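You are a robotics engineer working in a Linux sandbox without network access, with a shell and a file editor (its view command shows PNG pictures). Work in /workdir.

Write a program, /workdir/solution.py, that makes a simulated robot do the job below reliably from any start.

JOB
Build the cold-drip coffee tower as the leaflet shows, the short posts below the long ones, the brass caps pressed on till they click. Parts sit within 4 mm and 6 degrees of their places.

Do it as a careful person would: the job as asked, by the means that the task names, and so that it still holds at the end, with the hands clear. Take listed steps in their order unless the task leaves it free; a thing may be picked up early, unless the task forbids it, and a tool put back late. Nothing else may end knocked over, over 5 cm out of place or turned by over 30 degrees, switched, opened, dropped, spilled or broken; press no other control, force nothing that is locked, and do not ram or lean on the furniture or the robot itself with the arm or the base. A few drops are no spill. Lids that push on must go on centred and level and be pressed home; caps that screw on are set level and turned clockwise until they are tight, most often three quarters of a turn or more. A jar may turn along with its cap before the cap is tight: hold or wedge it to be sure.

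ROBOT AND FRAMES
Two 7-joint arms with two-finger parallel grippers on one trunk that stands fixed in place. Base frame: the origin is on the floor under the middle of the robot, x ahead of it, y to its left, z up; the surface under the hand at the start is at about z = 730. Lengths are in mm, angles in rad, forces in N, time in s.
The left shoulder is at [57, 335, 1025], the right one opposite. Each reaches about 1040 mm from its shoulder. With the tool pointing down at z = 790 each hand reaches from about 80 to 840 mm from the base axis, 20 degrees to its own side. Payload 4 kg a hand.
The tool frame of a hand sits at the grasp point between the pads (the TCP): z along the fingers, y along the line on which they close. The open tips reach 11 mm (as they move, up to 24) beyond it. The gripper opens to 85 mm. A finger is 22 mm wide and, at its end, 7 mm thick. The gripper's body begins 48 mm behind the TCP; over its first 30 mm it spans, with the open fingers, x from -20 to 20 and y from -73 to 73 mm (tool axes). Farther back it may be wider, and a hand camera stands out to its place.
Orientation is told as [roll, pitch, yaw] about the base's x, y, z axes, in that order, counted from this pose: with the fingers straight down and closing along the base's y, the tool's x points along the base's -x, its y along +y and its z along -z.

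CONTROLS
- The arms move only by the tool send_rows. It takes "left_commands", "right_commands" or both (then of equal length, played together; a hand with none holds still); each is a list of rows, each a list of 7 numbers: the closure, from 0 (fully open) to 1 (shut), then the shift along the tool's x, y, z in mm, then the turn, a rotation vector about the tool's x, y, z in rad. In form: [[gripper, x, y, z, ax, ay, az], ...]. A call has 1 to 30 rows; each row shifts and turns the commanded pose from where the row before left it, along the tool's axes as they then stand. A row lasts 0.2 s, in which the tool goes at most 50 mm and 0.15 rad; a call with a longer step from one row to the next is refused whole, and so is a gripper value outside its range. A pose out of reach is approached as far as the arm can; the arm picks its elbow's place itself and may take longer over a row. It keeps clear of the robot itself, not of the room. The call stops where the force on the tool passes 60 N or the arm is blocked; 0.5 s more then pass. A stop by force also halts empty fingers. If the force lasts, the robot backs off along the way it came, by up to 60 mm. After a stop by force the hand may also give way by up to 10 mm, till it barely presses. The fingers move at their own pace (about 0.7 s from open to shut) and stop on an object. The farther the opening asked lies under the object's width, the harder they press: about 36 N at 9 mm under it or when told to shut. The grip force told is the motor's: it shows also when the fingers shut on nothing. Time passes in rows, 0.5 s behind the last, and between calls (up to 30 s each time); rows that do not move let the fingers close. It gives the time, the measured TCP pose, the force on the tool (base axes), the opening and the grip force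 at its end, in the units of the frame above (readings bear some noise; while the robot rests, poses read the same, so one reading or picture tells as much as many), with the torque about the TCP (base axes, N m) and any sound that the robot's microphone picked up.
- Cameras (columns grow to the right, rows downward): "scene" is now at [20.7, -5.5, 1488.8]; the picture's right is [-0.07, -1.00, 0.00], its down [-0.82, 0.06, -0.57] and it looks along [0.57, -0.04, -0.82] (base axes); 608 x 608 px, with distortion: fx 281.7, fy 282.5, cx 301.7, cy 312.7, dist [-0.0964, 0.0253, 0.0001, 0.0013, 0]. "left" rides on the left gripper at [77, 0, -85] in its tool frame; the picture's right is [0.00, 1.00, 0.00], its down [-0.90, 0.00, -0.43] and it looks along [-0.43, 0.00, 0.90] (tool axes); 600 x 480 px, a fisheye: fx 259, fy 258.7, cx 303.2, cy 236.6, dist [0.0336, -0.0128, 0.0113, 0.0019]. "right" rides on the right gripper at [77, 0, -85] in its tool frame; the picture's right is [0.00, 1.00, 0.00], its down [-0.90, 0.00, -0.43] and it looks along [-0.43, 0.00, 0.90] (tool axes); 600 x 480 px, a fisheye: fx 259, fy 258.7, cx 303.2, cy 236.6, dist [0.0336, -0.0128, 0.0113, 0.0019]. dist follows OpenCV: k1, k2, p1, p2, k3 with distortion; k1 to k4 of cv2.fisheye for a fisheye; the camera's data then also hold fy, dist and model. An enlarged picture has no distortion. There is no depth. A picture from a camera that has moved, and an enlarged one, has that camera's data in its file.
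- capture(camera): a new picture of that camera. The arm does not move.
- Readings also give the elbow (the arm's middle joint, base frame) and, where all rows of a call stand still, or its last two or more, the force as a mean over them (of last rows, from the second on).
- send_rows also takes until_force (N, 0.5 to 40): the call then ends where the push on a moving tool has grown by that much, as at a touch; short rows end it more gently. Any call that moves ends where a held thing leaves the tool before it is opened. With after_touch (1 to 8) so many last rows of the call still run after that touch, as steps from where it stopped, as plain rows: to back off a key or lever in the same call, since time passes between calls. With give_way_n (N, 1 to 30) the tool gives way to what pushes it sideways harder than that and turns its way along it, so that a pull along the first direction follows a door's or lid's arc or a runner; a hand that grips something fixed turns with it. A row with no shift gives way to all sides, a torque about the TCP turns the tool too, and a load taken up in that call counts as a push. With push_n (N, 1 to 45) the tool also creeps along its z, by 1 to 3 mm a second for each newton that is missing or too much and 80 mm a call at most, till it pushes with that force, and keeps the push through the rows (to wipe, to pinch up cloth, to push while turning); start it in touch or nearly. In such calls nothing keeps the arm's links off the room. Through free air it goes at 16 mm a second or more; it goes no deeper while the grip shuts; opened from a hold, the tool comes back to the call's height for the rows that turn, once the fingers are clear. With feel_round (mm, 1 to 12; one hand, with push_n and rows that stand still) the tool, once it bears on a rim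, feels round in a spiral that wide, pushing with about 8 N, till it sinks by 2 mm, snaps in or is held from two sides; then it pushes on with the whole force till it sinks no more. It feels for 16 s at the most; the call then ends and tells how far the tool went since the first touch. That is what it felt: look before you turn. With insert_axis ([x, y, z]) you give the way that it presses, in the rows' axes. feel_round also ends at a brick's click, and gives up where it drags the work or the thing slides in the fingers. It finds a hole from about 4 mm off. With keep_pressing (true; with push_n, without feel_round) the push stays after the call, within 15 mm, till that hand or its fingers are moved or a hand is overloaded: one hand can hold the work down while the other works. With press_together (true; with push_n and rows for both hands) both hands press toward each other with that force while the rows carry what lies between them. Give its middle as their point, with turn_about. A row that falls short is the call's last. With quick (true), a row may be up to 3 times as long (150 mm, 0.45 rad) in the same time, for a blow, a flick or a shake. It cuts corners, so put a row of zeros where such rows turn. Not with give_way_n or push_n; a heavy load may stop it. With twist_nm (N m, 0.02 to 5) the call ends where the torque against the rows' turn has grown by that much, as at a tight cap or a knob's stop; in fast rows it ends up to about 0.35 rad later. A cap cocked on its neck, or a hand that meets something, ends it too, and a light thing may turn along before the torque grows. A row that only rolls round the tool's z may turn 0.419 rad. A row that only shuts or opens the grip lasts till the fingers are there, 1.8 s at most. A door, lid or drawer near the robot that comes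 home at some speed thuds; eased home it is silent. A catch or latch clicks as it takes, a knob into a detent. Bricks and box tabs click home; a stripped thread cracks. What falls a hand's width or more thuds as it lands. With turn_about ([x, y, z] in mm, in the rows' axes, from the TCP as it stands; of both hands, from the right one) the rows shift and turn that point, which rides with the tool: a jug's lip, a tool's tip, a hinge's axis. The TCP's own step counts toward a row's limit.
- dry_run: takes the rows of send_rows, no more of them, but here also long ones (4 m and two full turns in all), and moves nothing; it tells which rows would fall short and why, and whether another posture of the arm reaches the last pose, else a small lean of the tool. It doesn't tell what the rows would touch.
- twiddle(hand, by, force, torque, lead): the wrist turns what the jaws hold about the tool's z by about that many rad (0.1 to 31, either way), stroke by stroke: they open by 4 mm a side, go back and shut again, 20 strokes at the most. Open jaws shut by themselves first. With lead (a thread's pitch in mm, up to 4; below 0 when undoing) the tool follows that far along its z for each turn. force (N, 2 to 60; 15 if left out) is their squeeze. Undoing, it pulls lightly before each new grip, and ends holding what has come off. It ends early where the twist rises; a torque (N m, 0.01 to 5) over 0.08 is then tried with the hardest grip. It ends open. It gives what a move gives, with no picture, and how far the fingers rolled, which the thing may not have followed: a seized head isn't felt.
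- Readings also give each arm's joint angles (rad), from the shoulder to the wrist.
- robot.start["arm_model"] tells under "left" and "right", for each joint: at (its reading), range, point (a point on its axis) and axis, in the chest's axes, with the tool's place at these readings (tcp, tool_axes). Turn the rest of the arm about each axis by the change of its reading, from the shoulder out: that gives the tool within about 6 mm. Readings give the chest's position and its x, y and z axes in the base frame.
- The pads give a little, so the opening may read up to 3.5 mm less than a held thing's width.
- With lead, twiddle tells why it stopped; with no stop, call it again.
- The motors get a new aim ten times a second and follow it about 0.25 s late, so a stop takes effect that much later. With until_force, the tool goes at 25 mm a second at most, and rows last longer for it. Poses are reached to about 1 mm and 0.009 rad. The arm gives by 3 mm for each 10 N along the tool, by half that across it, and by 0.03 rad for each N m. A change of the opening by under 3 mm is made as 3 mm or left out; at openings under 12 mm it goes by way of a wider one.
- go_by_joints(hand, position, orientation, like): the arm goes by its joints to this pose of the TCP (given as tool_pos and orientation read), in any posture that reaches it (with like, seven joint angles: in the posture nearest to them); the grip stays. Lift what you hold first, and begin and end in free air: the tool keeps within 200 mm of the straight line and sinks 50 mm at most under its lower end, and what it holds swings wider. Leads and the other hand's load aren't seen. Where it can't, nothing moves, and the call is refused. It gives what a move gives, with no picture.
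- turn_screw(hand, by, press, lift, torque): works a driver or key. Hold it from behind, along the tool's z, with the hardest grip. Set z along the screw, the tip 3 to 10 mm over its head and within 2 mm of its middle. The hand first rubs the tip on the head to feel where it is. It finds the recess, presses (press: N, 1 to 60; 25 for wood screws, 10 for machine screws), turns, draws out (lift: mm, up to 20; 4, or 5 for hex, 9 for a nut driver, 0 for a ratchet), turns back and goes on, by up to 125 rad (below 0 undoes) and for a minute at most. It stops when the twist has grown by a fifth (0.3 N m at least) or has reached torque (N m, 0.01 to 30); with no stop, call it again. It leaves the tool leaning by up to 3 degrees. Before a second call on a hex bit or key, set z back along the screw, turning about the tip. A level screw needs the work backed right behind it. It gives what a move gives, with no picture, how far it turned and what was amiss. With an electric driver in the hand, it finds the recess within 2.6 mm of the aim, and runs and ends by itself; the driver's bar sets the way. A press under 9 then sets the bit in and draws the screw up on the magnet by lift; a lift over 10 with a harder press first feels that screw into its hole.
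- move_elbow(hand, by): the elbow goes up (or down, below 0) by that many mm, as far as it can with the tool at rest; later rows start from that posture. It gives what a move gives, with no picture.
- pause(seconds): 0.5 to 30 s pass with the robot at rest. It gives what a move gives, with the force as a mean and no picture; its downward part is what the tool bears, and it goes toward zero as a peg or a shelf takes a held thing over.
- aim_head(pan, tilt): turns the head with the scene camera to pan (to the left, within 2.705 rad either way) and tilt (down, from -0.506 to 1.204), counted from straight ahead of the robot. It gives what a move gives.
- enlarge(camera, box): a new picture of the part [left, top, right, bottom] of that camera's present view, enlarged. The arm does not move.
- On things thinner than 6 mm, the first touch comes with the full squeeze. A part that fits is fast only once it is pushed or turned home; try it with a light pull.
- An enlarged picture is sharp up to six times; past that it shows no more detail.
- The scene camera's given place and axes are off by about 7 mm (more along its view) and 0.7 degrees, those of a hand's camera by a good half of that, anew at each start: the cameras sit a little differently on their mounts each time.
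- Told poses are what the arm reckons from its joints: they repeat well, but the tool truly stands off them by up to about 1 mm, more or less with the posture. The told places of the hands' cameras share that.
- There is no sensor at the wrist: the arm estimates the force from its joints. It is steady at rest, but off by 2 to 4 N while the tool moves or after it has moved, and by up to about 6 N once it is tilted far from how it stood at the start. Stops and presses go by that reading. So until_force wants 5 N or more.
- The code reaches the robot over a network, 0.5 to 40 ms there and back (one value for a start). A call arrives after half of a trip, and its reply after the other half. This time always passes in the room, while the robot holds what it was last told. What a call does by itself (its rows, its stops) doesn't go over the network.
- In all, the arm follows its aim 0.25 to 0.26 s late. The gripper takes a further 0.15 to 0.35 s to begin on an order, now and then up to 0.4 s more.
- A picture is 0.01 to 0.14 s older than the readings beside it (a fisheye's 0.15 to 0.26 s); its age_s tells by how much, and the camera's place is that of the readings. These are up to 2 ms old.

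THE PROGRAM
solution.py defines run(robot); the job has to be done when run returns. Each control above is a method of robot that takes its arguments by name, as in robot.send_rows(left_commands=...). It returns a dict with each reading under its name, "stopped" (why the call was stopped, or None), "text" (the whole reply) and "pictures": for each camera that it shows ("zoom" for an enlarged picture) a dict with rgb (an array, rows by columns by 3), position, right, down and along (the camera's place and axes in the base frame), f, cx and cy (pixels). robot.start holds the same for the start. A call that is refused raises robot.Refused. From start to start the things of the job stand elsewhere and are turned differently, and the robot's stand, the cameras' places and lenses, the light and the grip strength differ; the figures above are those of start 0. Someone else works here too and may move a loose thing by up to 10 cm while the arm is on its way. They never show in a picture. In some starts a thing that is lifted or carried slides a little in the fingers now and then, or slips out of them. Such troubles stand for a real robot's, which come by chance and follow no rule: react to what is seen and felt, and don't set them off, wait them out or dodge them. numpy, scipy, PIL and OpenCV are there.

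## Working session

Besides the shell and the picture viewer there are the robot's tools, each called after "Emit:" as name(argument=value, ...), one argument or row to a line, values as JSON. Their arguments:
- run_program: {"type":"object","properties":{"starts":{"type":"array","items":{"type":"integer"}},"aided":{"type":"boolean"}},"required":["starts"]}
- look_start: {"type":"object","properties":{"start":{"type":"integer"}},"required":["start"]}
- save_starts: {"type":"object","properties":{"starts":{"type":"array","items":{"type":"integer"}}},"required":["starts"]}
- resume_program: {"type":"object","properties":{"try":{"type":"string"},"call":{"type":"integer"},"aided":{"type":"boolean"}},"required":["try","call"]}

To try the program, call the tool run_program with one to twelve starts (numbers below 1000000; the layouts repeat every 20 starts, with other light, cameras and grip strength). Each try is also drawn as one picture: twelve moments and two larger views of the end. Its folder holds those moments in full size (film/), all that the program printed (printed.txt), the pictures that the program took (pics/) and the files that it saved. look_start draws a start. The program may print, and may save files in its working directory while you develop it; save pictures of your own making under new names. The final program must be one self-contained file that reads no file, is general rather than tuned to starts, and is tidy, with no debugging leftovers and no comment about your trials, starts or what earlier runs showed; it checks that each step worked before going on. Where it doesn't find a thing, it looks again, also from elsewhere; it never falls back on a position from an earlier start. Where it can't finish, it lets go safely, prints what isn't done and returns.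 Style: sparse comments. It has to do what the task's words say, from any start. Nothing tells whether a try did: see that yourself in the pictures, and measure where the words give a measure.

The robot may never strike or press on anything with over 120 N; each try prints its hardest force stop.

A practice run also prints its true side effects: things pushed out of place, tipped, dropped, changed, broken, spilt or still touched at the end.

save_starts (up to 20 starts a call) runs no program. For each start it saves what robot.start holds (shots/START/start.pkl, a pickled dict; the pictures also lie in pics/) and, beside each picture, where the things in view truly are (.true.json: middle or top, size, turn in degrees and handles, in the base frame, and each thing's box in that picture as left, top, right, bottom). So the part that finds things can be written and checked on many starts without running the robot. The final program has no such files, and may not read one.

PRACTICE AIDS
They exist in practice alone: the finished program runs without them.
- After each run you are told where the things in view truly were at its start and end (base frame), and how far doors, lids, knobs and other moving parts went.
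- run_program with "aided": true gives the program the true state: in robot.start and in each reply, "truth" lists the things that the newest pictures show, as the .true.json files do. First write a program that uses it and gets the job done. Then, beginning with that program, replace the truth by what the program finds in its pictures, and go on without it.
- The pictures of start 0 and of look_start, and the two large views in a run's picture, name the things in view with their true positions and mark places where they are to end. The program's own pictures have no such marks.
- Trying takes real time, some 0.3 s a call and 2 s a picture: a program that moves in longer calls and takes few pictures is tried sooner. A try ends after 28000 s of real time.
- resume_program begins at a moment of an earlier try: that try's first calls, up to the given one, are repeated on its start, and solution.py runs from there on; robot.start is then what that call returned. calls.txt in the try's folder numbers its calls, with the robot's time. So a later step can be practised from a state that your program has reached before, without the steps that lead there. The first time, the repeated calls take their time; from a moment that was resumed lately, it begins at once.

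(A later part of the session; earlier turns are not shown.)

```bash
cd /workdir && cat src/4_shapes.py src/5_finding.py
```

```text
# ---------------------------------------------------------------- the parts' shapes

class Body:
    """A turned solid. Its profile runs up the outside; a third number marks a visible crease."""
    GRAIN = 0.25

    def __init__(self, profile, centre=(0, 0, 0)):
        self.corners = np.array([p[:2] for p in profile], float)
        self.creases = [len(p) > 2 for p in profile]
        self.centre = np.array(centre, float)
        self.low = self.corners[:, 1].min() - 1
        cells = np.round((self.corners - [0, self.low]) / self.GRAIN).astype(np.int32)
        filled = cv2.fillPoly(np.zeros(cells.max(0)[::-1] + 4, np.uint8), [cells], 1)
        self.filled = cv2.erode(filled, np.ones((3, 3), np.uint8)).astype(bool)

    def contains(self, points):
        p = points - self.centre
        rows, columns = self.filled.shape
        return self.filled[np.clip((p[..., 2] - self.low) / self.GRAIN + 0.5, 0, rows - 1).astype(int),
                           np.clip(np.hypot(p[..., 0], p[..., 1]) / self.GRAIN + 0.5, 0, columns - 1).astype(int)]

    def edges(self, eye, step):
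        """Points and tangents of the silhouette and creases as seen from eye."""
        eye = eye - self.centre
        reach, bearing = max(np.hypot(*eye[:2]), 1e-6), np.arctan2(eye[1], eye[0])
        normals = np.diff(self.corners, axis=0)[:, ::-1] * [1, -1]
        found = []
        for i in range(1, len(self.corners) - 1):
            r, z = self.corners[i]
            points, tangents, angles = circle(r, z, step)
            facing = np.outer(reach * np.cos(angles - bearing) - r, normals[i - 1:i + 1, 0]) \
                + (eye[2] - z) * normals[i - 1:i + 1, 1]
            convex = np.linalg.det(normals[i - 1:i + 1]) > 0
            keep = (convex & (facing.prod(1) < 0)) | self.creases[i]
            found.append((points[keep], tangents[keep]))
            (r1, z1), (out, up) = self.corners[i + 1], normals[i]
            if out > 0 and abs(r - up * (eye[2] - z) / out) < reach:
                half = np.arccos((r - up * (eye[2] - z) / out) / reach)
                count = round(np.hypot(r1 - r, z1 - z) / step)
                t = (np.arange(count)[:, None] + 0.5) / max(count, 1)
                for angle in (bearing - half, bearing + half):
                    a, b = (np.array([u * np.cos(angle), u * np.sin(angle), v]) for u, v in ((r, z), (r1, z1)))
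                    found.append((a + t * (b - a), np.tile(unit(b - a), (count, 1))))
        return np.vstack([f[0] for f in found]) + self.centre, np.vstack([f[1] for f in found])


def circle(radius, z, step):
    angles = np.linspace(0, 2 * np.pi, int(np.clip(2 * np.pi * radius / step, 14, 140)), endpoint=False)
    c, s = np.cos(angles), np.sin(angles)
    return np.c_[radius * c, radius * s, z + 0 * c], np.c_[-s, c, 0 * c], angles


@dataclass(eq=False)
class Shape:
    name: str
    material: str
    bodies: list
    hull: list                                      # cylinders (radius, low, high) that enclose it
    holes: list = field(default_factory=list)       # (place, radius) of further round edges

    @property
    def height(self):
        return self.hull[-1][2]

    @property
    def radius(self):
        return max(h[0] for h in self.hull)

    @property
    def flat(self):
        """Whether it is a plate with three post places."""
        return self.radius > 50

    @property
    def telling(self):
        """The search score above which a find is believed."""
        return {'glass': 0.18, 'brass': 0.45, 'white': 0.37, 'pale': 0.35}.get(self.material, 0.28 if self.flat else 0.42)

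    @property
    def convincing(self):
        """The fit in a close view above which the part is taken to be there."""
        return {'glass': 0.25, 'pale': 0.4}.get(self.material, 0.5)

    def edges(self, eye, step):
        found = [body.edges(eye, step) for body in self.bodies]
        for place, radius in self.holes:
            points, tangents, _ = circle(radius, 0, step / 2)
            found.append((points + place, tangents))
        return np.vstack([f[0] for f in found]), np.vstack([f[1] for f in found])

    def balls(self):
        """Balls that cover the part, for planning while it is held."""
        found = []
        for radius, low, high in self.hull:
            size = max(min(radius, (high - low) / 2, 14), 3)
            ring = circle(radius - size, 0, 1.3 * size)[0] if radius > size + 1 else np.zeros((1, 3))
            for z in np.linspace(low + size, high - size, int((high - low) / (1.5 * size)) + 1):
                found += [(x, y, z, size + 1) for x, y, _ in ring]
        return np.array(found)


BASE_TOP, PEG_LENGTH, PIN_LENGTH, SHELF_THICKNESS = 20.0, 18.0, 28.0, 12.0
POST_PLACES = 64 * turn(2, np.arange(3) * 2 * np.pi / 3)[:, :, 0]
THIRD = 2 * np.pi / 3


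def pin_profile(low, top):
    return [(5, low), (5, top - 1.6, 1), (3.4, top, 1), (0, top)]


def post_profile(length):
    return [(0, 0), (9, 0), (10, 1), (10, length - 0.4), (9.8, length, 1)] + pin_profile(length, length + PIN_LENGTH)


def post_shape(name, length):
    return Shape(name, 'pale', [Body(post_profile(length))], [(10, 0, length), (5, length, length + PIN_LENGTH)])


BASE = Shape('tower base', 'dark', [
    Body([(0, 0), (86.5, 0), (88, 1.5), (88, 17.6), (87.3, 19.3), (85.6, 20), (0, 20)]),
    Body([(34.7, 20), (38, 20), (38, 24, 1), (34.7, 24, 1), (34.7, 20)]),
    *[Body([(0, 20)] + pin_profile(20, 38), p) for p in POST_PLACES]], [(88, 0, 24)])
SHELF = Shape('round shelf', 'dark', [
    Body([(19.5, 6), (19.5, 0, 1), (83.5, 0), (85, 1.5), (85, 10), (84.4, 11.4), (83, 12), (19.5, 12, 1), (19.5, 6)])],
    [(85, 0, 12)], [(p + 12 * UP, 5.6) for p in POST_PLACES])
SHORT_POST, LONG_POST = post_shape('short post', 100), post_shape('long post', 140)
CARAFE = Shape('glass carafe', 'glass', [
    Body([(0, 0), (32.5, 0), (34.4, 1.5), (34.4, 32.8), (20.5, 67), (20.5, 78), (24.3, 85.3, 1), (21.7, 85.3, 1),
          (18, 78), (18, 67), (31.5, 33), (31.5, 3), (0, 3)])], [(34, 0, 46), (29, 46, 60), (23.5, 60, 86)])
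CYLINDER = Shape('glass cylinder', 'glass', [
    Body([(0, 0), (18.7, 0), (18.7, 12), (26.8, 12), (26.8, 89.3, 1), (24.3, 89.3, 1), (24.3, 15, 1), (0, 15)])],
    [(19, 0, 12), (27, 12, 90)])
FLASK = Shape('water flask', 'glass', [
    Body([(0, 0), (14.8, 0), (14.8, 11.7), (21, 11.7), (35.5, 35.6), (35.5, 69), (21.5, 96.5), (21.5, 110, 1),
          (19, 110, 1), (19, 96.5), (33, 69), (33, 35.6), (19, 15), (0, 15)])],
    [(15, 0, 12), (30, 12, 24), (36, 24, 82), (29, 82, 95), (21.5, 95, 110)])
FILTER = Shape('coffee filter', 'white', [
    Body([(0, 0), (23, 0), (23, 4), (22.5, 4.5), (2, 4.5), (2, 70), (6.9, 70), (6.9, 83.3), (5.2, 85), (0, 85)])],
    [(23, 0, 4), (2, 4, 70), (7, 70, 85)])
VALVE = Shape('drip valve', 'brass', [
    Body([(0, 0), (2, 0), (4.5, 8), (4.5, 20), (17.5, 20), (19, 21.5), (19, 32), (26, 32), (26, 47.4), (25.4, 48),
          (15.6, 48, 1), (15.6, 35), (0, 35)])], [(15, 0, 20), (19, 20, 32), (26, 32, 48)])
STOPPER = Shape('flask stopper', 'dark', [
    Body([(0, 0), (17.5, 0), (18.5, 1), (18.5, 8), (25, 8), (25, 13.4), (24.4, 14), (7, 14, 1), (7, 28.5), (5, 30.5),
          (0, 30.5)])], [(18.5, 0, 8), (25, 8, 14), (7, 14, 30)])
CAP = Shape('brass cap', 'brass', [
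    Body([(0, 18), (5.4, 18), (5.4, 0, 1), (9.4, 0, 1), (9.4, 20), (7.5, 24.5), (3.8, 26), (0, 26.5)])], [(9.5, 0, 26.5)])


@dataclass(eq=False)
class Part:
    shape: Shape
    frame: np.ndarray
    lost: bool = False      # it is not at its frame, or has none yet
    refuted: bool = False   # a close look has shown that
    taken: bool = False     # it has been in a hand
    held: bool = False
    built: bool = False

    @property
    def middle(self):
        return self.frame[:3, 3] + self.frame[:3, 2] * self.shape.height / 2

    def turned(self, angles):
        """Its poses when turned about the upright through its middle."""
        return pose(self.middle) @ spun(angles) @ pose(-self.middle) @ self.frame


# ---------------------------------------------------------------- fitting shapes to pictures

RAY_STEPS = np.r_[0.8, 1.5, 2.5, np.arange(4, 30, 2), np.arange(30, 200, 4)]


def outline(shape, frame, view, others=(), spacing=7):
    """The visible edge points and tangents of a shape, in its own frame."""
    step = np.clip(spacing / view.scale(frame[:3, 3] + frame[:3, 2] * shape.height / 2), 0.7, 8)
    points, tangents = shape.edges(carry(inverse(frame), view.eye[None])[0], step)
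    world = carry(frame, points)
    rays = unit(view.eye - world)
    foreshortened = np.cumsum(np.linalg.norm(np.cross(tangents @ frame[:3, :3].T, rays), axis=1))
    keep = np.diff(np.round(foreshortened), prepend=0) > 0
    keep &= view.shows(view.project(world), 6) & in_sight(view.eye, world, view.balls)
    points, tangents, world, rays = points[keep], tangents[keep], world[keep], rays[keep]
    hidden = np.zeros(len(points), bool)
    for part in [Part(shape, frame), *others]:
        if part.shape.material != 'glass':
            middle = part.frame[:3, 3] + part.frame[:3, 2] * part.shape.height / 2 - world
            size = np.hypot(part.shape.radius, part.shape.height / 2)
            near = np.linalg.norm(np.cross(middle, rays), axis=1) < size
            begin = np.maximum((middle * rays).sum(1) - size, 0)[near, None]
            along = np.minimum(begin + RAY_STEPS, np.linalg.norm(view.eye - world[near], axis=1)[:, None])
            local = carry(inverse(part.frame), world[near, None] + along[..., None] * rays[near, None])
            for body in part.shape.bodies:
                hidden[near] |= body.contains(local).any(1)
    return points[~hidden], tangents[~hidden]


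def in_picture(view, frame, points, tangents):
    """Pixel places and unit normals of edge points."""
    pixels = view.project(carry(frame, points))
    along = unit(view.project(carry(frame, points + 0.1 * tangents)) - pixels)
    return pixels, along[..., ::-1] * [1, -1]


def edge_field(view, sharp, spread):
    """Edge directions as doubled angles, weighted by how far they stand above the grain."""
    image = cv2.GaussianBlur(view.image, (0, 0), sharp)
    gx, gy = cv2.Sobel(image, cv2.CV_32F, 1, 0), cv2.Sobel(image, cv2.CV_32F, 0, 1)
    power = (gx * gx + gy * gy).sum(2)
    doubled = np.dstack([(gx * gx - gy * gy).sum(2), 2 * (gx * gy).sum(2)])
    doubled /= (power + 5 * np.median(power[view.picture['rgb'].max(2) > 45]) + 1e-3)[..., None]
    return cv2.GaussianBlur(doubled, (0, 0), spread)


def match(view, field_, frames, points, tangents):
    """How well the outline lies on the picture's edges, for each of many poses."""
    scores = []
    for some in np.array_split(frames, len(frames) // 2000 + 1):
        pixels, n = in_picture(view, some, points, tangents)
        c, s = np.moveaxis(sample(field_, pixels), -1, 0)
        agree = c * (n[..., 0] ** 2 - n[..., 1] ** 2) + 2 * s * n[..., 0] * n[..., 1]
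        scores.append((agree * view.shows(pixels)).mean(1))
    return np.concatenate(scores)


def nearest_edges(view, pixels, normals, reach):
    """For each point the offset along its normal of the likeliest edge, and how clear that is."""
    offsets = np.arange(-reach - 1.5, reach + 1.6, 0.5)
    line = pixels[:, None] + offsets[:, None] * normals[:, None]
    beside = normals[:, None, ::-1] * [1, -1]
    colours = sum(sample(view.image, line + k * beside) for k in (-3, -1.5, 0, 1.5, 3)) / 5
    slope = np.linalg.norm(colours[:, 4:] - colours[:, :-4], axis=2)
    offsets = offsets[2:-2]
    peak = (slope[:, 1:-1] >= slope[:, :-2]) & (slope[:, 1:-1] > slope[:, 2:])
    worth = peak * np.sqrt(slope[:, 1:-1]) * np.exp(-(offsets[1:-1] / reach) ** 2)
    k, rows = worth.argmax(1) + 1, np.arange(len(pixels))
    a, b, c = slope[rows, k - 1], slope[rows, k], slope[rows, k + 1]
    found = offsets[k] + 0.25 * np.clip((a - c) / np.minimum(a - 2 * b + c, -1e-6), -1, 1)
    return found, peak.any(1) * b ** 2 / (b ** 2 + (2.5 * view.grain) ** 2)


def rate(shape, frame, view, others=()):
    """A pose and how well its outline fits a close view: near 0 where there is nothing, 1 at best."""
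    points, tangents = outline(shape, frame, view, others)
    if len(points) < 8:
        return frame, 0.0
    sharp = np.clip(0.25 * view.scale(carry(frame, points).mean(0)), 0.7, 2.5)
    return frame, match(view, edge_field(view, sharp, 0.5), frame[None], points, tangents)[0]


def refine(shape, frame, view, sigmas, pivot=None, others=()):
    """Moves a pose onto the picture's edges, by shifts and turns of the given sizes in pivot's frame, and rates it."""
    pivot = frame if pivot is None else pivot
    local, sigmas = inverse(pivot) @ frame, np.asarray(sigmas, float)
    free, step = np.flatnonzero(sigmas), np.zeros(6)
    for reach in (2.5, 1.8, 1.2, 0.8, 0.6, 0.5):
        points, tangents = outline(shape, frame, view, others)
        if len(points) < 8:
            return frame, 0.0
        pixels, normals = in_picture(view, frame, points, tangents)
        scale = view.scale(carry(frame, points).mean(0))
        misses, clear = nearest_edges(view, pixels, normals, max(reach * scale, 1.5))
        trials = np.array([pivot @ nudge(step + 0.01 * sigmas * np.eye(6)[k]) @ local for k in free])
        slopes = ((view.project(carry(trials, points)) - pixels) * normals).sum(-1).T / 0.01
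        change, slack = np.zeros(len(free)), max(0.4 * reach * scale, 0.5)
        for _ in range(6):
            weights = clear / (1 + 0.15 * scale) ** 2 / (1 + ((misses - slopes @ change) / slack) ** 2)
            change = np.linalg.solve(slopes.T * weights @ slopes + np.eye(len(free)),
                                     slopes.T * weights @ misses - step[free] / sigmas[free])
        step[free] += change * sigmas[free]
        frame = pivot @ nudge(step) @ local
    return rate(shape, frame, view, others)


def search(shape, frames, shifts, view, step, others=(), count=3):
    """The distinct poses whose outlines fit best, among all the frames moved by all the shifts."""
    scale = view.scale(frames[0][:3, 3])
    edges, found = edge_field(view, np.clip(0.3 * scale, 0.7, 2), max(0.45 * step * scale, 0.5)), []
    for frame in frames:
        points, tangents = outline(shape, frame, view, others, spacing=12)
        if len(points) >= 8:
            trials = shifted(frame, shifts)
            scores = match(view, edges, trials, points, tangents) * len(points) / (len(points) + 8)
            found += [(scores[k], trials[k]) for k in np.argsort(-scores)[:40]]
    marks, chosen = np.array([[0, 0, 0], [0, 0, shape.height], [shape.radius / 2, 0, 0]]), []
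    for _, frame in sorted(found, key=lambda f: -f[0]):
        if len(chosen) < count and all(np.abs(carry(frame - other, marks)).max() > 1.6 * step for other in chosen):
            chosen.append(frame)
    return chosen or [frames[0]]


def best_fit(fits):
    return max(fits, key=lambda f: f[1])


def level_grid(reach, step):
    x, y = np.meshgrid(*[np.arange(-reach, reach + 1e-6, step)] * 2)
    return np.stack([x, y, 0 * x], -1)[np.hypot(x, y) <= reach + 1e-6]
< truncated lines 299-374 >
...half sizes."""
    patch = largest_patch(cv2.blur(on_plan(view, materials(view)['table']), (3, 3)) > 0.5, 3)
    if len(patch) * PLAN_STEP ** 2 < 1e5:
        raise Trouble('the table is not in sight')
    yaw = (np.radians(cv2.minAreaRect(patch)[2]) + np.pi / 4) % (np.pi / 2) - np.pi / 4
    local = patch @ turn(2, yaw)[:2, :2]
    low, high = np.percentile(local, [0.2, 99.8], axis=0)
    low[0] = np.percentile(local[(local[:, 1] < low[1] + 60) | (local[:, 1] > high[1] - 60), 0], 0.5)
    return spun(yaw) @ pose([*(low + high) / 2, TABLE_Z]), (high - low) / 2 + PLAN_STEP / 2


def within(frame, half, points, margin=0.0):
    return (np.abs(carry(inverse(frame), points)[..., :2]) < half[:2] + margin).all(-1)


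def find_leaflet(view, table):
    """A box round the standing leaflet, or None."""
    white = cv2.morphologyEx(on_plan(view, materials(view)['white']), cv2.MORPH_CLOSE, np.ones((9, 9))) > 0.4
    patch = largest_patch(white & within(*table, PLAN, -10), 3)
    if len(patch) * PLAN_STEP ** 2 < 6000:
        return None
    corners = cv2.convexHull(patch)[:, 0]
    sides = np.roll(corners, -1, 0) - corners
    sides = unit(sides[np.abs(sides[:, 1]) > 2 * np.abs(sides[:, 0])])
    axes = [turn(2, np.arctan(-x / y)) for x, y in sides]
    front = min(axes, key=lambda a: (patch @ a[:2, 0]).mean() - (patch @ a[:2, 0]).min())
    local = patch @ front[:2, :2]
    foot = local[:, 0].min()
    left, right = np.percentile(local[local[:, 0] < foot + 80, 1], [100, 0])
    return pose(front @ [foot + 95, (left + right) / 2, TABLE_Z], front), np.array([103, (left - right) / 2 + 10, 320])


def resting_poses(shape):
    """The poses in which a shape can lie still with its middle over the origin; standing comes first."""
    corners = shape.bodies[0].corners - [0, shape.height / 2]
    hull = cv2.convexHull(np.float32(np.vstack([corners, corners * [-1, 1]])))[:, 0]
    found = [pose()]
    for a, b in zip(hull, np.roll(hull, -1, 0)):
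        along = unit(b - a)
        out = along[::-1] * [1, -1]
        if out[0] > -1e-6 and out[1] > -0.99 and a @ along < 3 and b @ along > -3 and (b - a) @ along > 9:
            tilt = np.arctan2(out[0], -out[1])
            found.append(pose(UP * (a @ out), turn(1, tilt)) @ pose(-UP * shape.height / 2))
    return found


RACK_SLOTS = [(shape, np.array([x, y, 14.0])) for shape, x in ((LONG_POST, 30), (SHORT_POST, -30)) for y in (-60, 0, 60)]
RACK_HALF, BLOCK_HALF = np.array([55, 85, 14.0]), np.array([70, 32, 38.0])
BLOCK_HOLE, FLASK_RISE, VALVE_RISE = 37.0, 26.0, 6.0
FULL_TURN = np.arange(0, 2 * np.pi, np.pi / 10)


class Finder:
    """Looks for shapes in one view; what has been found is blanked out for later searches."""
    STEP = 2.5

    def __init__(self, view, table):
        self.view, self.found = view, []
        self.maps, self.edges = materials(view), edge_field(view, 0.9, 1.2)
        x, y = (np.arange(-half, half, self.STEP) for half in table[1])
        self.grid = np.stack(np.meshgrid(x, y, 0, indexing='ij'), -1)[:, :, 0]
        self.table = table[0]
        self.places = carry(self.table, self.grid.reshape(-1, 3))

    def claim(self, part):
        self.found.append(part)
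        for radius, low, high in part.shape.hull:
            rims = np.vstack([circle(radius + 1, z, 8)[0] for z in (low, high)])
            shadow = cv2.convexHull(np.int32(np.clip(self.view.project(carry(part.frame, rims)), -5000, 5000)))
            for name, image in self.maps.items():
                if (name == 'glass') == (part.shape.material == 'glass'):
                    cv2.fillConvexPoly(image, shadow, 0)

    def read(self, image, points):
        pixels = self.view.project(points.reshape(-1, 3))
        values = [sample(image, some[None])[0] for some in np.array_split(pixels, len(pixels) // 30000 + 1)]
        return (np.concatenate(values) * self.view.shows(pixels)).reshape(points.shape[:-1])

    def nearby(self, material, points, reach):
        """The share of a material round each point."""
        size = 2 * int(reach * self.view.scale(points.mean(0))) + 1
        return self.read(cv2.blur(self.maps[material], (size, size)), points)

    def scores(self, shape, rest, places):
        """Fit of colour and outline for a shape that rests so at each of the places."""
        scores, probes = np.zeros(len(places)), carry(rest, shape.balls()[:, :3])
        some = np.flatnonzero(self.nearby(shape.material, places + probes.mean(0), shape.radius) > 0.08)
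        for other in self.found:
            if not is_lying(other.frame):
                room = other.shape.radius + min(shape.radius, 23) - 5
                some = some[(np.linalg.norm(places[some, :2] - other.frame[:2, 3], axis=1) > room)
                            | (np.abs(places[some, 2] - other.middle[2]) > other.shape.height / 2 + 30)]
        if not len(some):
            return scores
        colour = self.read(self.maps[shape.material], places[some, None] + probes[::1 + len(probes) // 50]).mean(1)
        some, colour = some[colour > 0.25], colour[colour > 0.25]
        tiles = np.round(places[some, :2] / 70) @ [1, 1000]
        for tile in np.unique(tiles):
            frames, tint = shifted(rest, places[some[tiles == tile]]), colour[tiles == tile]
            points, tangents = outline(shape, frames[tint.argmax()], self.view, spacing=10)
            if len(points) >= 8:
                scores[some[tiles == tile]] = match(self.view, self.edges, frames, points, tangents) * np.sqrt(tint)
        return scores

    def best(self, shape, rests, places):
        """The best score and pose among all these resting poses and places."""
        found = [(0.0, None)]
        for rest in rests if len(places) else ():
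            scores = self.scores(shape, rest, places)
            found.append((scores.max(), shifted(rest, places[scores.argmax()])))
        return max(found, key=lambda f: f[0])

    def denies(self, part, others):
        """Whether the part's place is in plain sight and the part is not there."""
        clear, whole = (len(outline(part.shape, part.frame, self.view, some)[0]) for some in (others, ()))
        framed = self.view.shows(self.view.project(carry(part.frame, part.shape.balls()[:, :3])), 10).all()
        if not framed or clear < max(0.7 * whole, 8) or not in_sight(self.view.eye, part.middle[None], self.view.balls)[0]:
            return False
        middle = part.middle * [1, 1, 0]
        return self.best(part.shape, [shifted(part.frame, -middle)], middle + level_grid(7.5, 2.5))[0] < 0.8 * part.shape.telling

    def rack(self, slots):
        """The best score and pose of the rack, going by the posts in these slots."""
        maps = {shape: np.float32(self.scores(shape, pose(slot * UP), self.places)).reshape(self.grid.shape[:2])
                for shape, slot in dict(slots).items()}
        found = []
        for yaw in np.arange(0, 2 * np.pi, 0.03):
            total = sum(cv2.warpAffine(maps[shape], np.c_[np.eye(2), -(turn(2, yaw) @ slot)[1::-1] / self.STEP],
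                                       self.grid.shape[1::-1]) for shape, slot in slots)
            found.append((total.max() / len(slots), self.table @ pose(self.grid.reshape(-1, 3)[total.argmax()], turn(2, yaw))))
        return max(found, key=lambda f: f[0])

    def block(self, flask):
        """The pose of the block that the flask stands in; the flask is at its +x end."""
        frames = pose([*flask.frame[:2, 3], TABLE_Z], turn(2, np.arange(0, 2 * np.pi, 0.03))) @ pose([-BLOCK_HOLE, 0, 0])
        top = np.array([(x, y, BLOCK_HALF[2]) for x in range(-66, 20, 6) for y in (-26, 26)])
        wood = self.read(self.maps['pale'] + self.maps['brass'], carry(frames, top)).mean(1)
        fit = wood - 0.3 * self.read(self.maps['pale'], carry(frames, top * [1, 1.4, 1])).mean(1)
        return frames[np.convolve(np.tile(fit, 3), np.ones(7), 'same')[len(fit):2 * len(fit)].argmax()]


class Room:
    """What is known of the table and the things on it."""
    ORDER = [BASE, SHELF, SHELF, VALVE, FILTER, STOPPER, FLASK, CYLINDER, CARAFE, CAP, CAP, CAP]

    def __init__(self):
        self.table = self.leaflet = self.rack = self.block = None
        self.posts = [Part(shape, None, lost=True) for shape, _ in RACK_SLOTS]
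        self.parts = self.posts + [Part(shape, None, lost=True) for shape in self.ORDER]
        self.base = self.parts[len(self.posts)]

    def standing(self, *but):
        return [p for p in self.parts if not p.lost and not p.held and p not in but]

    def furnish(self, view):
        self.table = find_table(view)
        self.leaflet = find_leaflet(view, self.table)

    def obstacles(self, *but, arms=np.zeros((0, 4)), top=True):
        frame, (deep, wide) = self.table
        boxes = [(frame @ pose([0, -wide - 508, 0]), [2000, 500, 2000]), (frame @ pose([deep + 500, 0, 0]), [500, 2000, 2000]),
                 (frame @ pose([0, wide + 520, -300]), [deep, 500, 330]), (pose([-20, 0, 900]), [130, 190, 700])]
        boxes += [(frame @ pose([0, 0, -50]), [deep, wide, 50])] if top else []
        boxes += [box for box in (self.leaflet, (self.rack, RACK_HALF), (self.block, BLOCK_HALF)) if box and box[0] is not None]
        cylinders = [(p.frame, *c) for p in self.standing(*but) for c in p.shape.hull]
        pegs = [] if self.base.frame is None else [self.base.frame @ pose(place + BASE_TOP * UP) for place in POST_PLACES]
        pegs += [] if self.rack is None else [self.rack @ pose(slot) for _, slot in RACK_SLOTS]
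        return Obstacles(boxes, cylinders + [(peg, 5, 0, PEG_LENGTH) for peg in pegs], arms)

    def tops(self):
        """The places on the base, the shelves and the rack where a dropped part may lie."""
        disc = level_grid(85, Finder.STEP)
        tops = [carry(p.frame, disc + UP * (BASE_TOP if p is self.base else SHELF_THICKNESS)) for p in self.standing() if p.shape.flat]
        if self.rack is not None:
            board = level_grid(102, Finder.STEP)
            tops.append(carry(self.rack, board[within(pose(), RACK_HALF, board)] + UP * RACK_HALF[2]))
        return np.vstack([np.zeros((0, 3)), *tops])

    def tower(self):
        """The base and the short posts on it as one part."""
        posts = [Body(post_profile(100), carry(inverse(self.base.frame), p.frame[None, :3, 3])[0])
                 for p in self.posts if p.built and p.shape is SHORT_POST]
        hull = [(BASE.radius, 0, 120)] if posts else BASE.hull
        return Part(replace(BASE, bodies=BASE.bodies + posts, hull=hull), self.base.frame)

    def put(self, part, frame):
        """Notes where a part has been found; the base takes along what is built on it."""
        if part is self.base and part.frame is not None:
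            frame = frame @ spun(THIRD * np.round(yaw_of(inverse(frame) @ part.frame) / THIRD))
            for other in self.parts:
                if other.built:
                    other.frame = frame @ inverse(part.frame) @ other.frame
        part.frame, part.lost, part.refuted = frame, False, False

    def take_stock(self, view):
        """Confirms the parts at their places in a wide view and searches for those that are not there."""
        finder = Finder(view, self.table)

        def is_doubtful(part):
            return not part.held and not part.built and (part.lost or finder.denies(part, self.standing(part)))

        racked = [(p, slot) for p, slot in zip(self.posts, RACK_SLOTS) if not p.taken]
        if len(racked) > 2 and sum(is_doubtful(p) for p, _ in racked) > 1:
            score, frame = finder.rack([slot for _, slot in racked])
            if score > 0.3:
                self.rack = frame
                for part, (_, slot) in racked:
                    self.put(part, frame @ pose(slot))
        doubtful = [part for part in self.parts if is_doubtful(part)]
        missing = self.search_all(finder, doubtful, self.standing(*doubtful))
        dropped = [part for part in missing if part.taken]
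        if dropped:
            finder = Finder(view, self.table)
            finder.places = self.tops()
            self.search_all(finder, dropped, [p for p in self.standing(*missing) if not p.shape.flat])
        for part in missing:
            part.refuted = False
        self.seat_valve()

    def search_all(self, finder, wanted, known):
        """Searches among the known parts for the wanted ones, and gives those still missing."""
        for part in known:
            finder.claim(part)
        for upset in (False, True):
            wanted = [part for part in wanted if not self.search_for(finder, part, upset)]
        return wanted

    def seat_valve(self):
        """A valve at the block's second hole stands in it, and shows better how the block lies."""
        valve, flask = (next(p for p in self.parts if p.shape is shape) for shape in (VALVE, FLASK))
        if self.block is None or valve.lost or valve.taken or flask.lost or flask.taken:
            return
        if apart(valve.frame, self.block @ pose([-BLOCK_HOLE, 0, 0])) < 35:
            x, y = flask.frame[:2, 3] - valve.frame[:2, 3]
            self.block = pose([*(valve.frame + flask.frame)[:2, 3] / 2, TABLE_Z], turn(2, np.arctan2(y, x)))
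            valve.frame = pose([*valve.frame[:2, 3], TABLE_Z + VALVE_RISE])

    def search_for(self, finder, part, upset):
        """Looks for a part in its usual attitude, or upset; tells whether it was found."""
        shape, places, rests = part.shape, finder.places, resting_poses(part.shape)
        if part.refuted:
            places = places[np.linalg.norm(places[:, :2] - part.middle[:2], axis=1) > 12]
        elif not part.lost:
            places = places[np.linalg.norm(places[:, :2] - part.middle[:2], axis=1) < 130]
        if (shape is CAP) == upset:
            options = [(rests[:1], places)]
            if shape is FLASK:
                options.append(([pose(UP * FLASK_RISE)], places[finder.nearby('pale', places + UP * BLOCK_HALF[2], 40) > 0.15]))
            if part in self.posts and self.rack is not None:
                options.append((rests[:1], carry(self.rack, np.vstack([slot + level_grid(2.5, 2.5) for _, slot in RACK_SLOTS]))))
        else:
            options = [([spun(yaw) @ rest for rest in rests[1:] for yaw in (FULL_TURN if is_lying(rest) else [0])], places)]
        if upset and (part.frame is None or shape.flat):
            return False
        found = [finder.best(shape, *option) for option in options]
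        score, frame = found[-1] if found[-1][0] >= shape.telling else found[0]
        if score < shape.telling:
            return False
        if shape.flat:
            frame = search(shape, frame @ spun(np.arange(0, THIRD, 0.04)), level_grid(3, 1.5), finder.view, 1.5, finder.found)[0]
        self.put(part, frame)
        if shape is FLASK and not part.taken and frame[2, 3] > TABLE_Z + 9 and not is_lying(frame):
            self.block = finder.block(part)
        finder.claim(part)
        return True
```

```bash
cd /workdir && sed -n 295,330p src/4_shapes.py; sed -n 1,48p src/5_finding.py; cat src/6_robot.py
```

```text
def level_grid(reach, step):
    x, y = np.meshgrid(*[np.arange(-reach, reach + 1e-6, step)] * 2)
    return np.stack([x, y, 0 * x], -1)[np.hypot(x, y) <= reach + 1e-6]


def settle(part, view, reach, others, sigmas=(2, 2, 0, 0, 0, 0.05), turns=(0,)):
    """The pose of a resting part in a close view, within reach of its frame, and how well it fits."""
    shape, step = part.shape, 1.0 if reach < 6 else 1.5
    depths = np.arange(-sigmas[2], sigmas[2] + 1) * 4
    frames = shifted(part.turned(np.array(turns))[:, None], np.outer(depths, unit(part.middle - view.eye))).reshape(-1, 4, 4)
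    sigmas = np.multiply(sigmas, [1, 1, 1, 1, 1, is_lying(part.frame) or shape.flat])
    return best_fit(refine(shape, frame, view, sigmas, pose(Part(shape, frame).middle), others)
                    for frame in search(shape, frames, level_grid(reach, step), view, step, others))


def shows_bore(view, frame):
    """Whether a cap's dark bore is seen where this pose has its open end."""
    bore, rim = (np.median(sample(view.image, view.project(carry(frame, circle(r, 0, 1)[0]))[None])[..., 1]) for r in (3, 7.5))
    return rim > 1.4 * bore


def locate(part, view, reach, others, sigmas=(2, 2, 0, 0, 0, 0.05)):
    """Like settle, for a part that may be turned any way."""
    shape = part.shape
    frame, fit = settle(part, view, reach, others, sigmas, np.arange(0, 2 * np.pi, 0.16) if is_lying(part.frame) else (0,))
    if shape.flat:
        frame = search(shape, frame @ spun(np.arange(-THIRD / 2, THIRD / 2, 0.03)), level_grid(1.5, 1.5), view, 1.5, others)[0]
        return refine(shape, frame, view, sigmas, pose(frame[:3, 3]), others)
    if shape is CAP and is_lying(frame):
        other_way = settle(Part(CAP, frame), view, 6, others, sigmas, np.pi + np.array([-0.1, 0, 0.1]))
        facing, averted = sorted([(frame, fit), other_way], key=lambda f: f[0][:3, 2] @ (view.eye - frame[:3, 3]))
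        return facing if facing[1] > averted[1] - 0.15 or shows_bore(view, facing[0]) else averted
    return frame, fit


# ---------------------------------------------------------------- finding things on the table

PLAN_STEP = 4.0
PLAN = np.stack(np.meshgrid(np.arange(180, 1400, PLAN_STEP), np.arange(-800, 800, PLAN_STEP), TABLE_Z,
                            indexing='ij'), -1)[:, :, 0]


def above(value, limit, softness):
    return 0.5 + 0.5 * np.tanh((value - limit) / softness)


def materials(view):
    """How much each pixel looks like each material, judged against the table's blue."""
    colours = log_colours(cv2.GaussianBlur(np.float32(view.picture['rgb']), (0, 0), 1.2))
    pixels = view.project(PLAN)
    seen = sample(colours, pixels)[view.shows(pixels)]
    seen = seen[seen[:, 2] > np.percentile(seen[:, 2], 30)]
    blue = seen[:, 1] - seen[:, 0]
    red, blue, light = np.moveaxis(colours - np.median(seen[blue > np.percentile(blue, 80)], 0), -1, 0)
    warm, yellow = above(red, 0.25, 0.05), above(-blue, 1.05 * red, 0.07)
    brass = above(-blue, 0.62, 0.08) * above(-blue, 1.5 * red, 0.1)
    table = above(blue - red, -0.17, 0.05)
    size = int(0.12 * view.picture['f']) | 1
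    around = cv2.blur(table * blue, (size, size)) / (cv2.blur(table, (size, size)) + 1e-3)
    return {'table': table, 'dark': warm * (1 - yellow), 'pale': warm * yellow * (1 - brass), 'brass': brass,
            'white': (1 - table) * (1 - warm) * above(light, 0.1, 0.1),
            'glass': above(around - blue, 0.025, 0.025) * above(blue - red, -0.26, 0.04)}


def largest_patch(mask, opening):
    mask = cv2.morphologyEx(mask.astype(np.uint8), cv2.MORPH_OPEN, np.ones((opening, opening), np.uint8))
    count, labels, stats, _ = cv2.connectedComponentsWithStats(mask)
    if count < 2:
        return np.zeros((0, 2), np.float32)
    return np.float32(PLAN[labels == 1 + stats[1:, cv2.CC_STAT_AREA].argmax()][:, :2])


def on_plan(view, image):
    pixels = view.project(PLAN)
    return sample(np.float32(image), pixels) * view.shows(pixels)


def find_table(view):
    """The middle of the table's top as a pose, and its half sizes."""
    patch = largest_patch(cv2.blur(on_plan(view, materials(view)['table']), (3, 3)) > 0.5, 3)
    if len(patch) * PLAN_STEP ** 2 < 1e5:
        raise Trouble('the table is not in sight')
    yaw = (np.radians(cv2.minAreaRect(patch)[2]) + np.pi / 4) % (np.pi / 2) - np.pi / 4
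# ---------------------------------------------------------------- driving the arms

SWIVELS = (-0.7, -0.35, 0.0, 0.3, 0.6, 0.9)


class Link:
    """The robot and its latest readings."""

    def __init__(self, robot):
        self.robot, self.now, self.cameras = robot, dict(robot.start), dict(robot.start['pictures'])
        self.heard = []

    def call(self, control, **arguments):
        try:
            reply = getattr(self.robot, control)(**arguments)
        except self.robot.Refused as refusal:
            raise Refusal(f'{control} was refused: {refusal}')
        self.now.update(reply)
        self.heard += re.findall(r'\w+', ' '.join(re.findall(r'heard:(.*)', reply['text'])))
        return reply

    def capture(self, camera):
        return self.call('capture', camera=camera)['pictures'][camera]

    def enlarge(self, camera, centre, size):
        """A square enlargement, moved as far as needed to lie within the camera's picture."""
        whole = np.array(self.cameras[camera]['rgb'].shape[1::-1])
        size = min(size, whole.min())
        corner = np.clip(centre - size / 2, 0, whole - size)
        box = [int(v) for v in (*corner, *(corner + size))]
        return self.call('enlarge', camera=camera, box=box)['pictures']['zoom']


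class Arm:
    def __init__(self, link, name, room):
        self.link, self.name, self.room, self.other = link, name, room, None
        self.side = 1 if name == 'left' else -1
        self.rest = np.array([-0.2 if name == 'left' else 0.05, 0.2, 0, 1.25, 0, 0.7, 1.2])
        self.fix, self.calibrated = np.zeros(6), False
        self.mounts = [inverse(self.tool) @ View(link.cameras[name], self.fix).told]
        self.aim, self.opening = self.tool, FULL_GAP
        self.load = self.hold = self.grip = None        # the part in the fingers, its pose in the tool frame, its grip

    def reading(self, what):
        return np.array(self.link.now[f'{self.name}_{what}'], float)

    @property
    def tool(self):
        return pose(self.reading('tool_pos'), Rotation.from_euler('xyz', self.reading('orientation')).as_matrix() @ FINGERS_DOWN)

    @property
    def q(self):
        return self.reading('joint angles')

    @property
    def gap(self):
        return float(self.reading('finger_gap'))

    @property
    def mount(self):
        """The camera's told pose in the tool frame, averaged over all pictures."""
        mean = np.mean(self.mounts, 0)
        return pose(mean[:3, 3], Rotation.from_matrix(mean[:3, :3]).as_matrix())

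    def balls(self):
        return hand_balls(self.gap, self.load and moved_balls(self.hold, self.load.shape.balls()))

    def obstacles(self, *but, top=True):
        """The room and the other arm in its rest posture."""
        tool, joints = forward(self.other.side, self.other.rest)
        hand = np.vstack([BODY_BALLS[BODY_BALLS[:, 3] > 21], [(0, y, -30, 55) for y in (-25, 25)]])
        return self.room.obstacles(*but, arms=np.vstack([moved_balls(tool, hand), np.c_[link_balls(joints)]]), top=top)

    def postures(self, paths, obstacles, near=None):
        """For each path of tool poses the cost and joint angles of the best posture along it."""
        choices = [(swivel, sign) for swivel in SWIVELS for sign in (1, -1)]
        q = np.stack([backward(self.side, paths, np.full(paths.shape[:-2], s), sign) for s, sign in choices])
        cost = awkwardness(q).max(-1) + np.array([1.5 * (s - 0.1) ** 2 + 0.5 * (sign < 0) for s, sign in choices])[:, None]
        cost[~(np.abs(np.diff(q, axis=-2)).sum(-2).max(-1) < 1.2)] = np.inf
        fit = np.isfinite(cost)
        if fit.any():
            room = obstacles.link_clearance(forward(self.side, q[fit])[1]).min(-1)
            cost[fit] += np.where(room > 15, np.maximum(0, 45 - room) / 4, np.inf) \
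                + 0.3 * np.abs(q[fit][:, 0] - self.rest) @ [1, 1, 1, 0, 1, 0, 0.5]
            cost[fit] += 0 if near is None else 8 * np.abs(q[fit][:, 0] - near).max(1)
        best = cost.argmin(0), np.arange(len(paths))
        return cost[best], np.nan_to_num(q[best])

    def check_load(self):
        if self.load and (self.gap < 4 or 'left the tool' in str(self.link.now.get('stopped'))):
            part, self.load = self.load, None
            part.frame, part.held, part.lost = self.tool @ self.hold, False, True
            raise Trouble(f'the {part.shape.name} slipped out of the fingers')

    def jump(self, tool, like, splits=4):
        """One move by the joints; one that is refused is made in halves, and a short one by rows."""
        angles = Rotation.from_matrix(tool[:3, :3] @ FINGERS_DOWN).as_euler('xyz')
        try:
            reply = self.link.call('go_by_joints', hand=self.name, position=tool[:3, 3].tolist(),
                                   orientation=angles.tolist(), like=like.tolist())
        except Refusal:
            if np.abs(like - self.q).max() < 0.2:
                return self.move(tool)
            if not splits:
                raise
            halfway = (self.q + like) / 2
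            self.jump(forward(self.side, halfway)[0], halfway, splits - 1)
            return self.jump(tool, like, splits - 1)
        self.aim = self.tool if reply['stopped'] else tool
        self.check_load()
        if reply['stopped']:
            raise Trouble(f'the {self.name} arm was stopped: {reply["stopped"]}')

    def travel(self, goal, tool=None):
        """Goes to a posture along a clear route."""
        self.other.park()
        self.follow(goal, tool)

    def follow(self, goal, tool=None):
        route = find_route(self.side, self.q, goal, self.balls(), self.obstacles(), self.rest, self.load is not None)
        legs = [q for a, b in zip(route, route[1:]) for q in short_legs(self.side, a, b)]
        for q in legs:
            self.jump(tool if q is legs[-1] and tool is not None else forward(self.side, q)[0], q)

    def park(self):
        if np.abs(self.q - self.rest).max() > 0.15:
            self.follow(self.rest)

    def rows(self, steps, **options):
        rows = [[1 - self.opening / FULL_GAP, *map(float, step)] for step in steps]
        return self.link.call('send_rows', **{f'{self.name}_commands': rows}, **options)

    def glide(self, goal, stride=15.0, **options):
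        """Moves straight to a tool pose; tells whether it got there without a stop."""
        shift, swing = goal[:3, 3] - self.aim[:3, 3], rotation_between(self.aim, goal)
        count = int(min(max(np.linalg.norm(shift) / stride, np.linalg.norm(swing) / 0.06) + 1, 30))
        axes = [self.aim[:3, :3] @ Rotation.from_rotvec(swing * k / count).as_matrix() for k in range(count)]
        reply = self.rows([np.r_[shift @ a, swing] / count for a in axes], **options)
        self.aim = self.tool if reply['stopped'] else goal
        self.check_load()
        return not reply['stopped']

    def move(self, goal, stride=15.0):
        if not self.glide(goal, stride):
            raise Trouble(f'the {self.name} hand met something')

    def relax(self):
        """Stops pressing on whatever the hand bears on."""
        self.glide(self.tool)

    def open_to(self, gap):
        self.opening = float(np.clip(gap, 0, FULL_GAP))
        self.rows(np.zeros((1, 6)))

    def look(self, points=None, settle=True):
        """A view from the hand's camera, enlarged to the given points; its tool is the hand's exact pose."""
        if settle:
            time.sleep(0.5)
        if points is None:
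            picture = self.link.capture(self.name)
        else:
            whole = View(self.link.cameras[self.name], self.fix)
            whole.frame = self.tool @ self.mount @ nudge(self.fix)
            pixels = np.clip(whole.project(points), 0, whole.image.shape[1::-1])
            picture = self.link.enlarge(self.name, (pixels.min(0) + pixels.max(0)) / 2, max(np.ptp(pixels, axis=0).max(), 100))
        view = View(picture, self.fix, moved_balls(self.tool, finger_balls(self.gap)))
        self.mounts.append(inverse(self.tool) @ view.told)
        view.tool = view.told @ inverse(self.mount)
        self.check_load()
        return view


def surround(part, margin, frame=None):
    """Points round a part, to frame a picture of it."""
    rims = [circle(r + margin, z, 30)[0] for r, low, high in part.shape.hull for z in (low - margin / 2, high + margin / 2)]
    return carry(part.frame if frame is None else frame, np.vstack(rims))


def calibrate(sightings, sigmas, part_sigma):
    """The camera's fix that best explains sightings (view, part, pose as seen); the parts are moved too."""
    parts = list({part: 0 for _, part, _ in sightings})
    marks = []
    for view, part, seen in sightings:
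        points, tangents = outline(part.shape, seen, view, spacing=20)
        marks.append((view, parts.index(part), points, *in_picture(view, seen, points, tangents), view.scale(seen[:3, 3])))

    def placed(x, k):
        dx, dy, yaw = x[6 + 3 * k:9 + 3 * k] * part_sigma
        return shifted(parts[k].frame, [dx, dy, 0]) @ spun(yaw / 60)

    def misses(x):
        for view, k, points, pixels, normals, scale in marks:
            view.frame = view.told @ nudge(x[:6] * sigmas)
            yield ((view.project(carry(placed(x, k), points)) - pixels) * normals).sum(1) / scale

    def costs(x, slack):
        return np.concatenate([x] + [miss / (1 + (miss / slack) ** 2) ** 0.25 * 15 / len(miss) ** 0.5 for miss in misses(x)])

    x = np.zeros(6 + 3 * len(parts))
    for slack in (10, 0.4):
        x = least_squares(costs, x, args=(slack,)).x
    error = np.median(np.abs(np.concatenate(list(misses(x)))))
    return x[:6] * sigmas, {part: placed(x, k) for k, part in enumerate(parts)}, error
```

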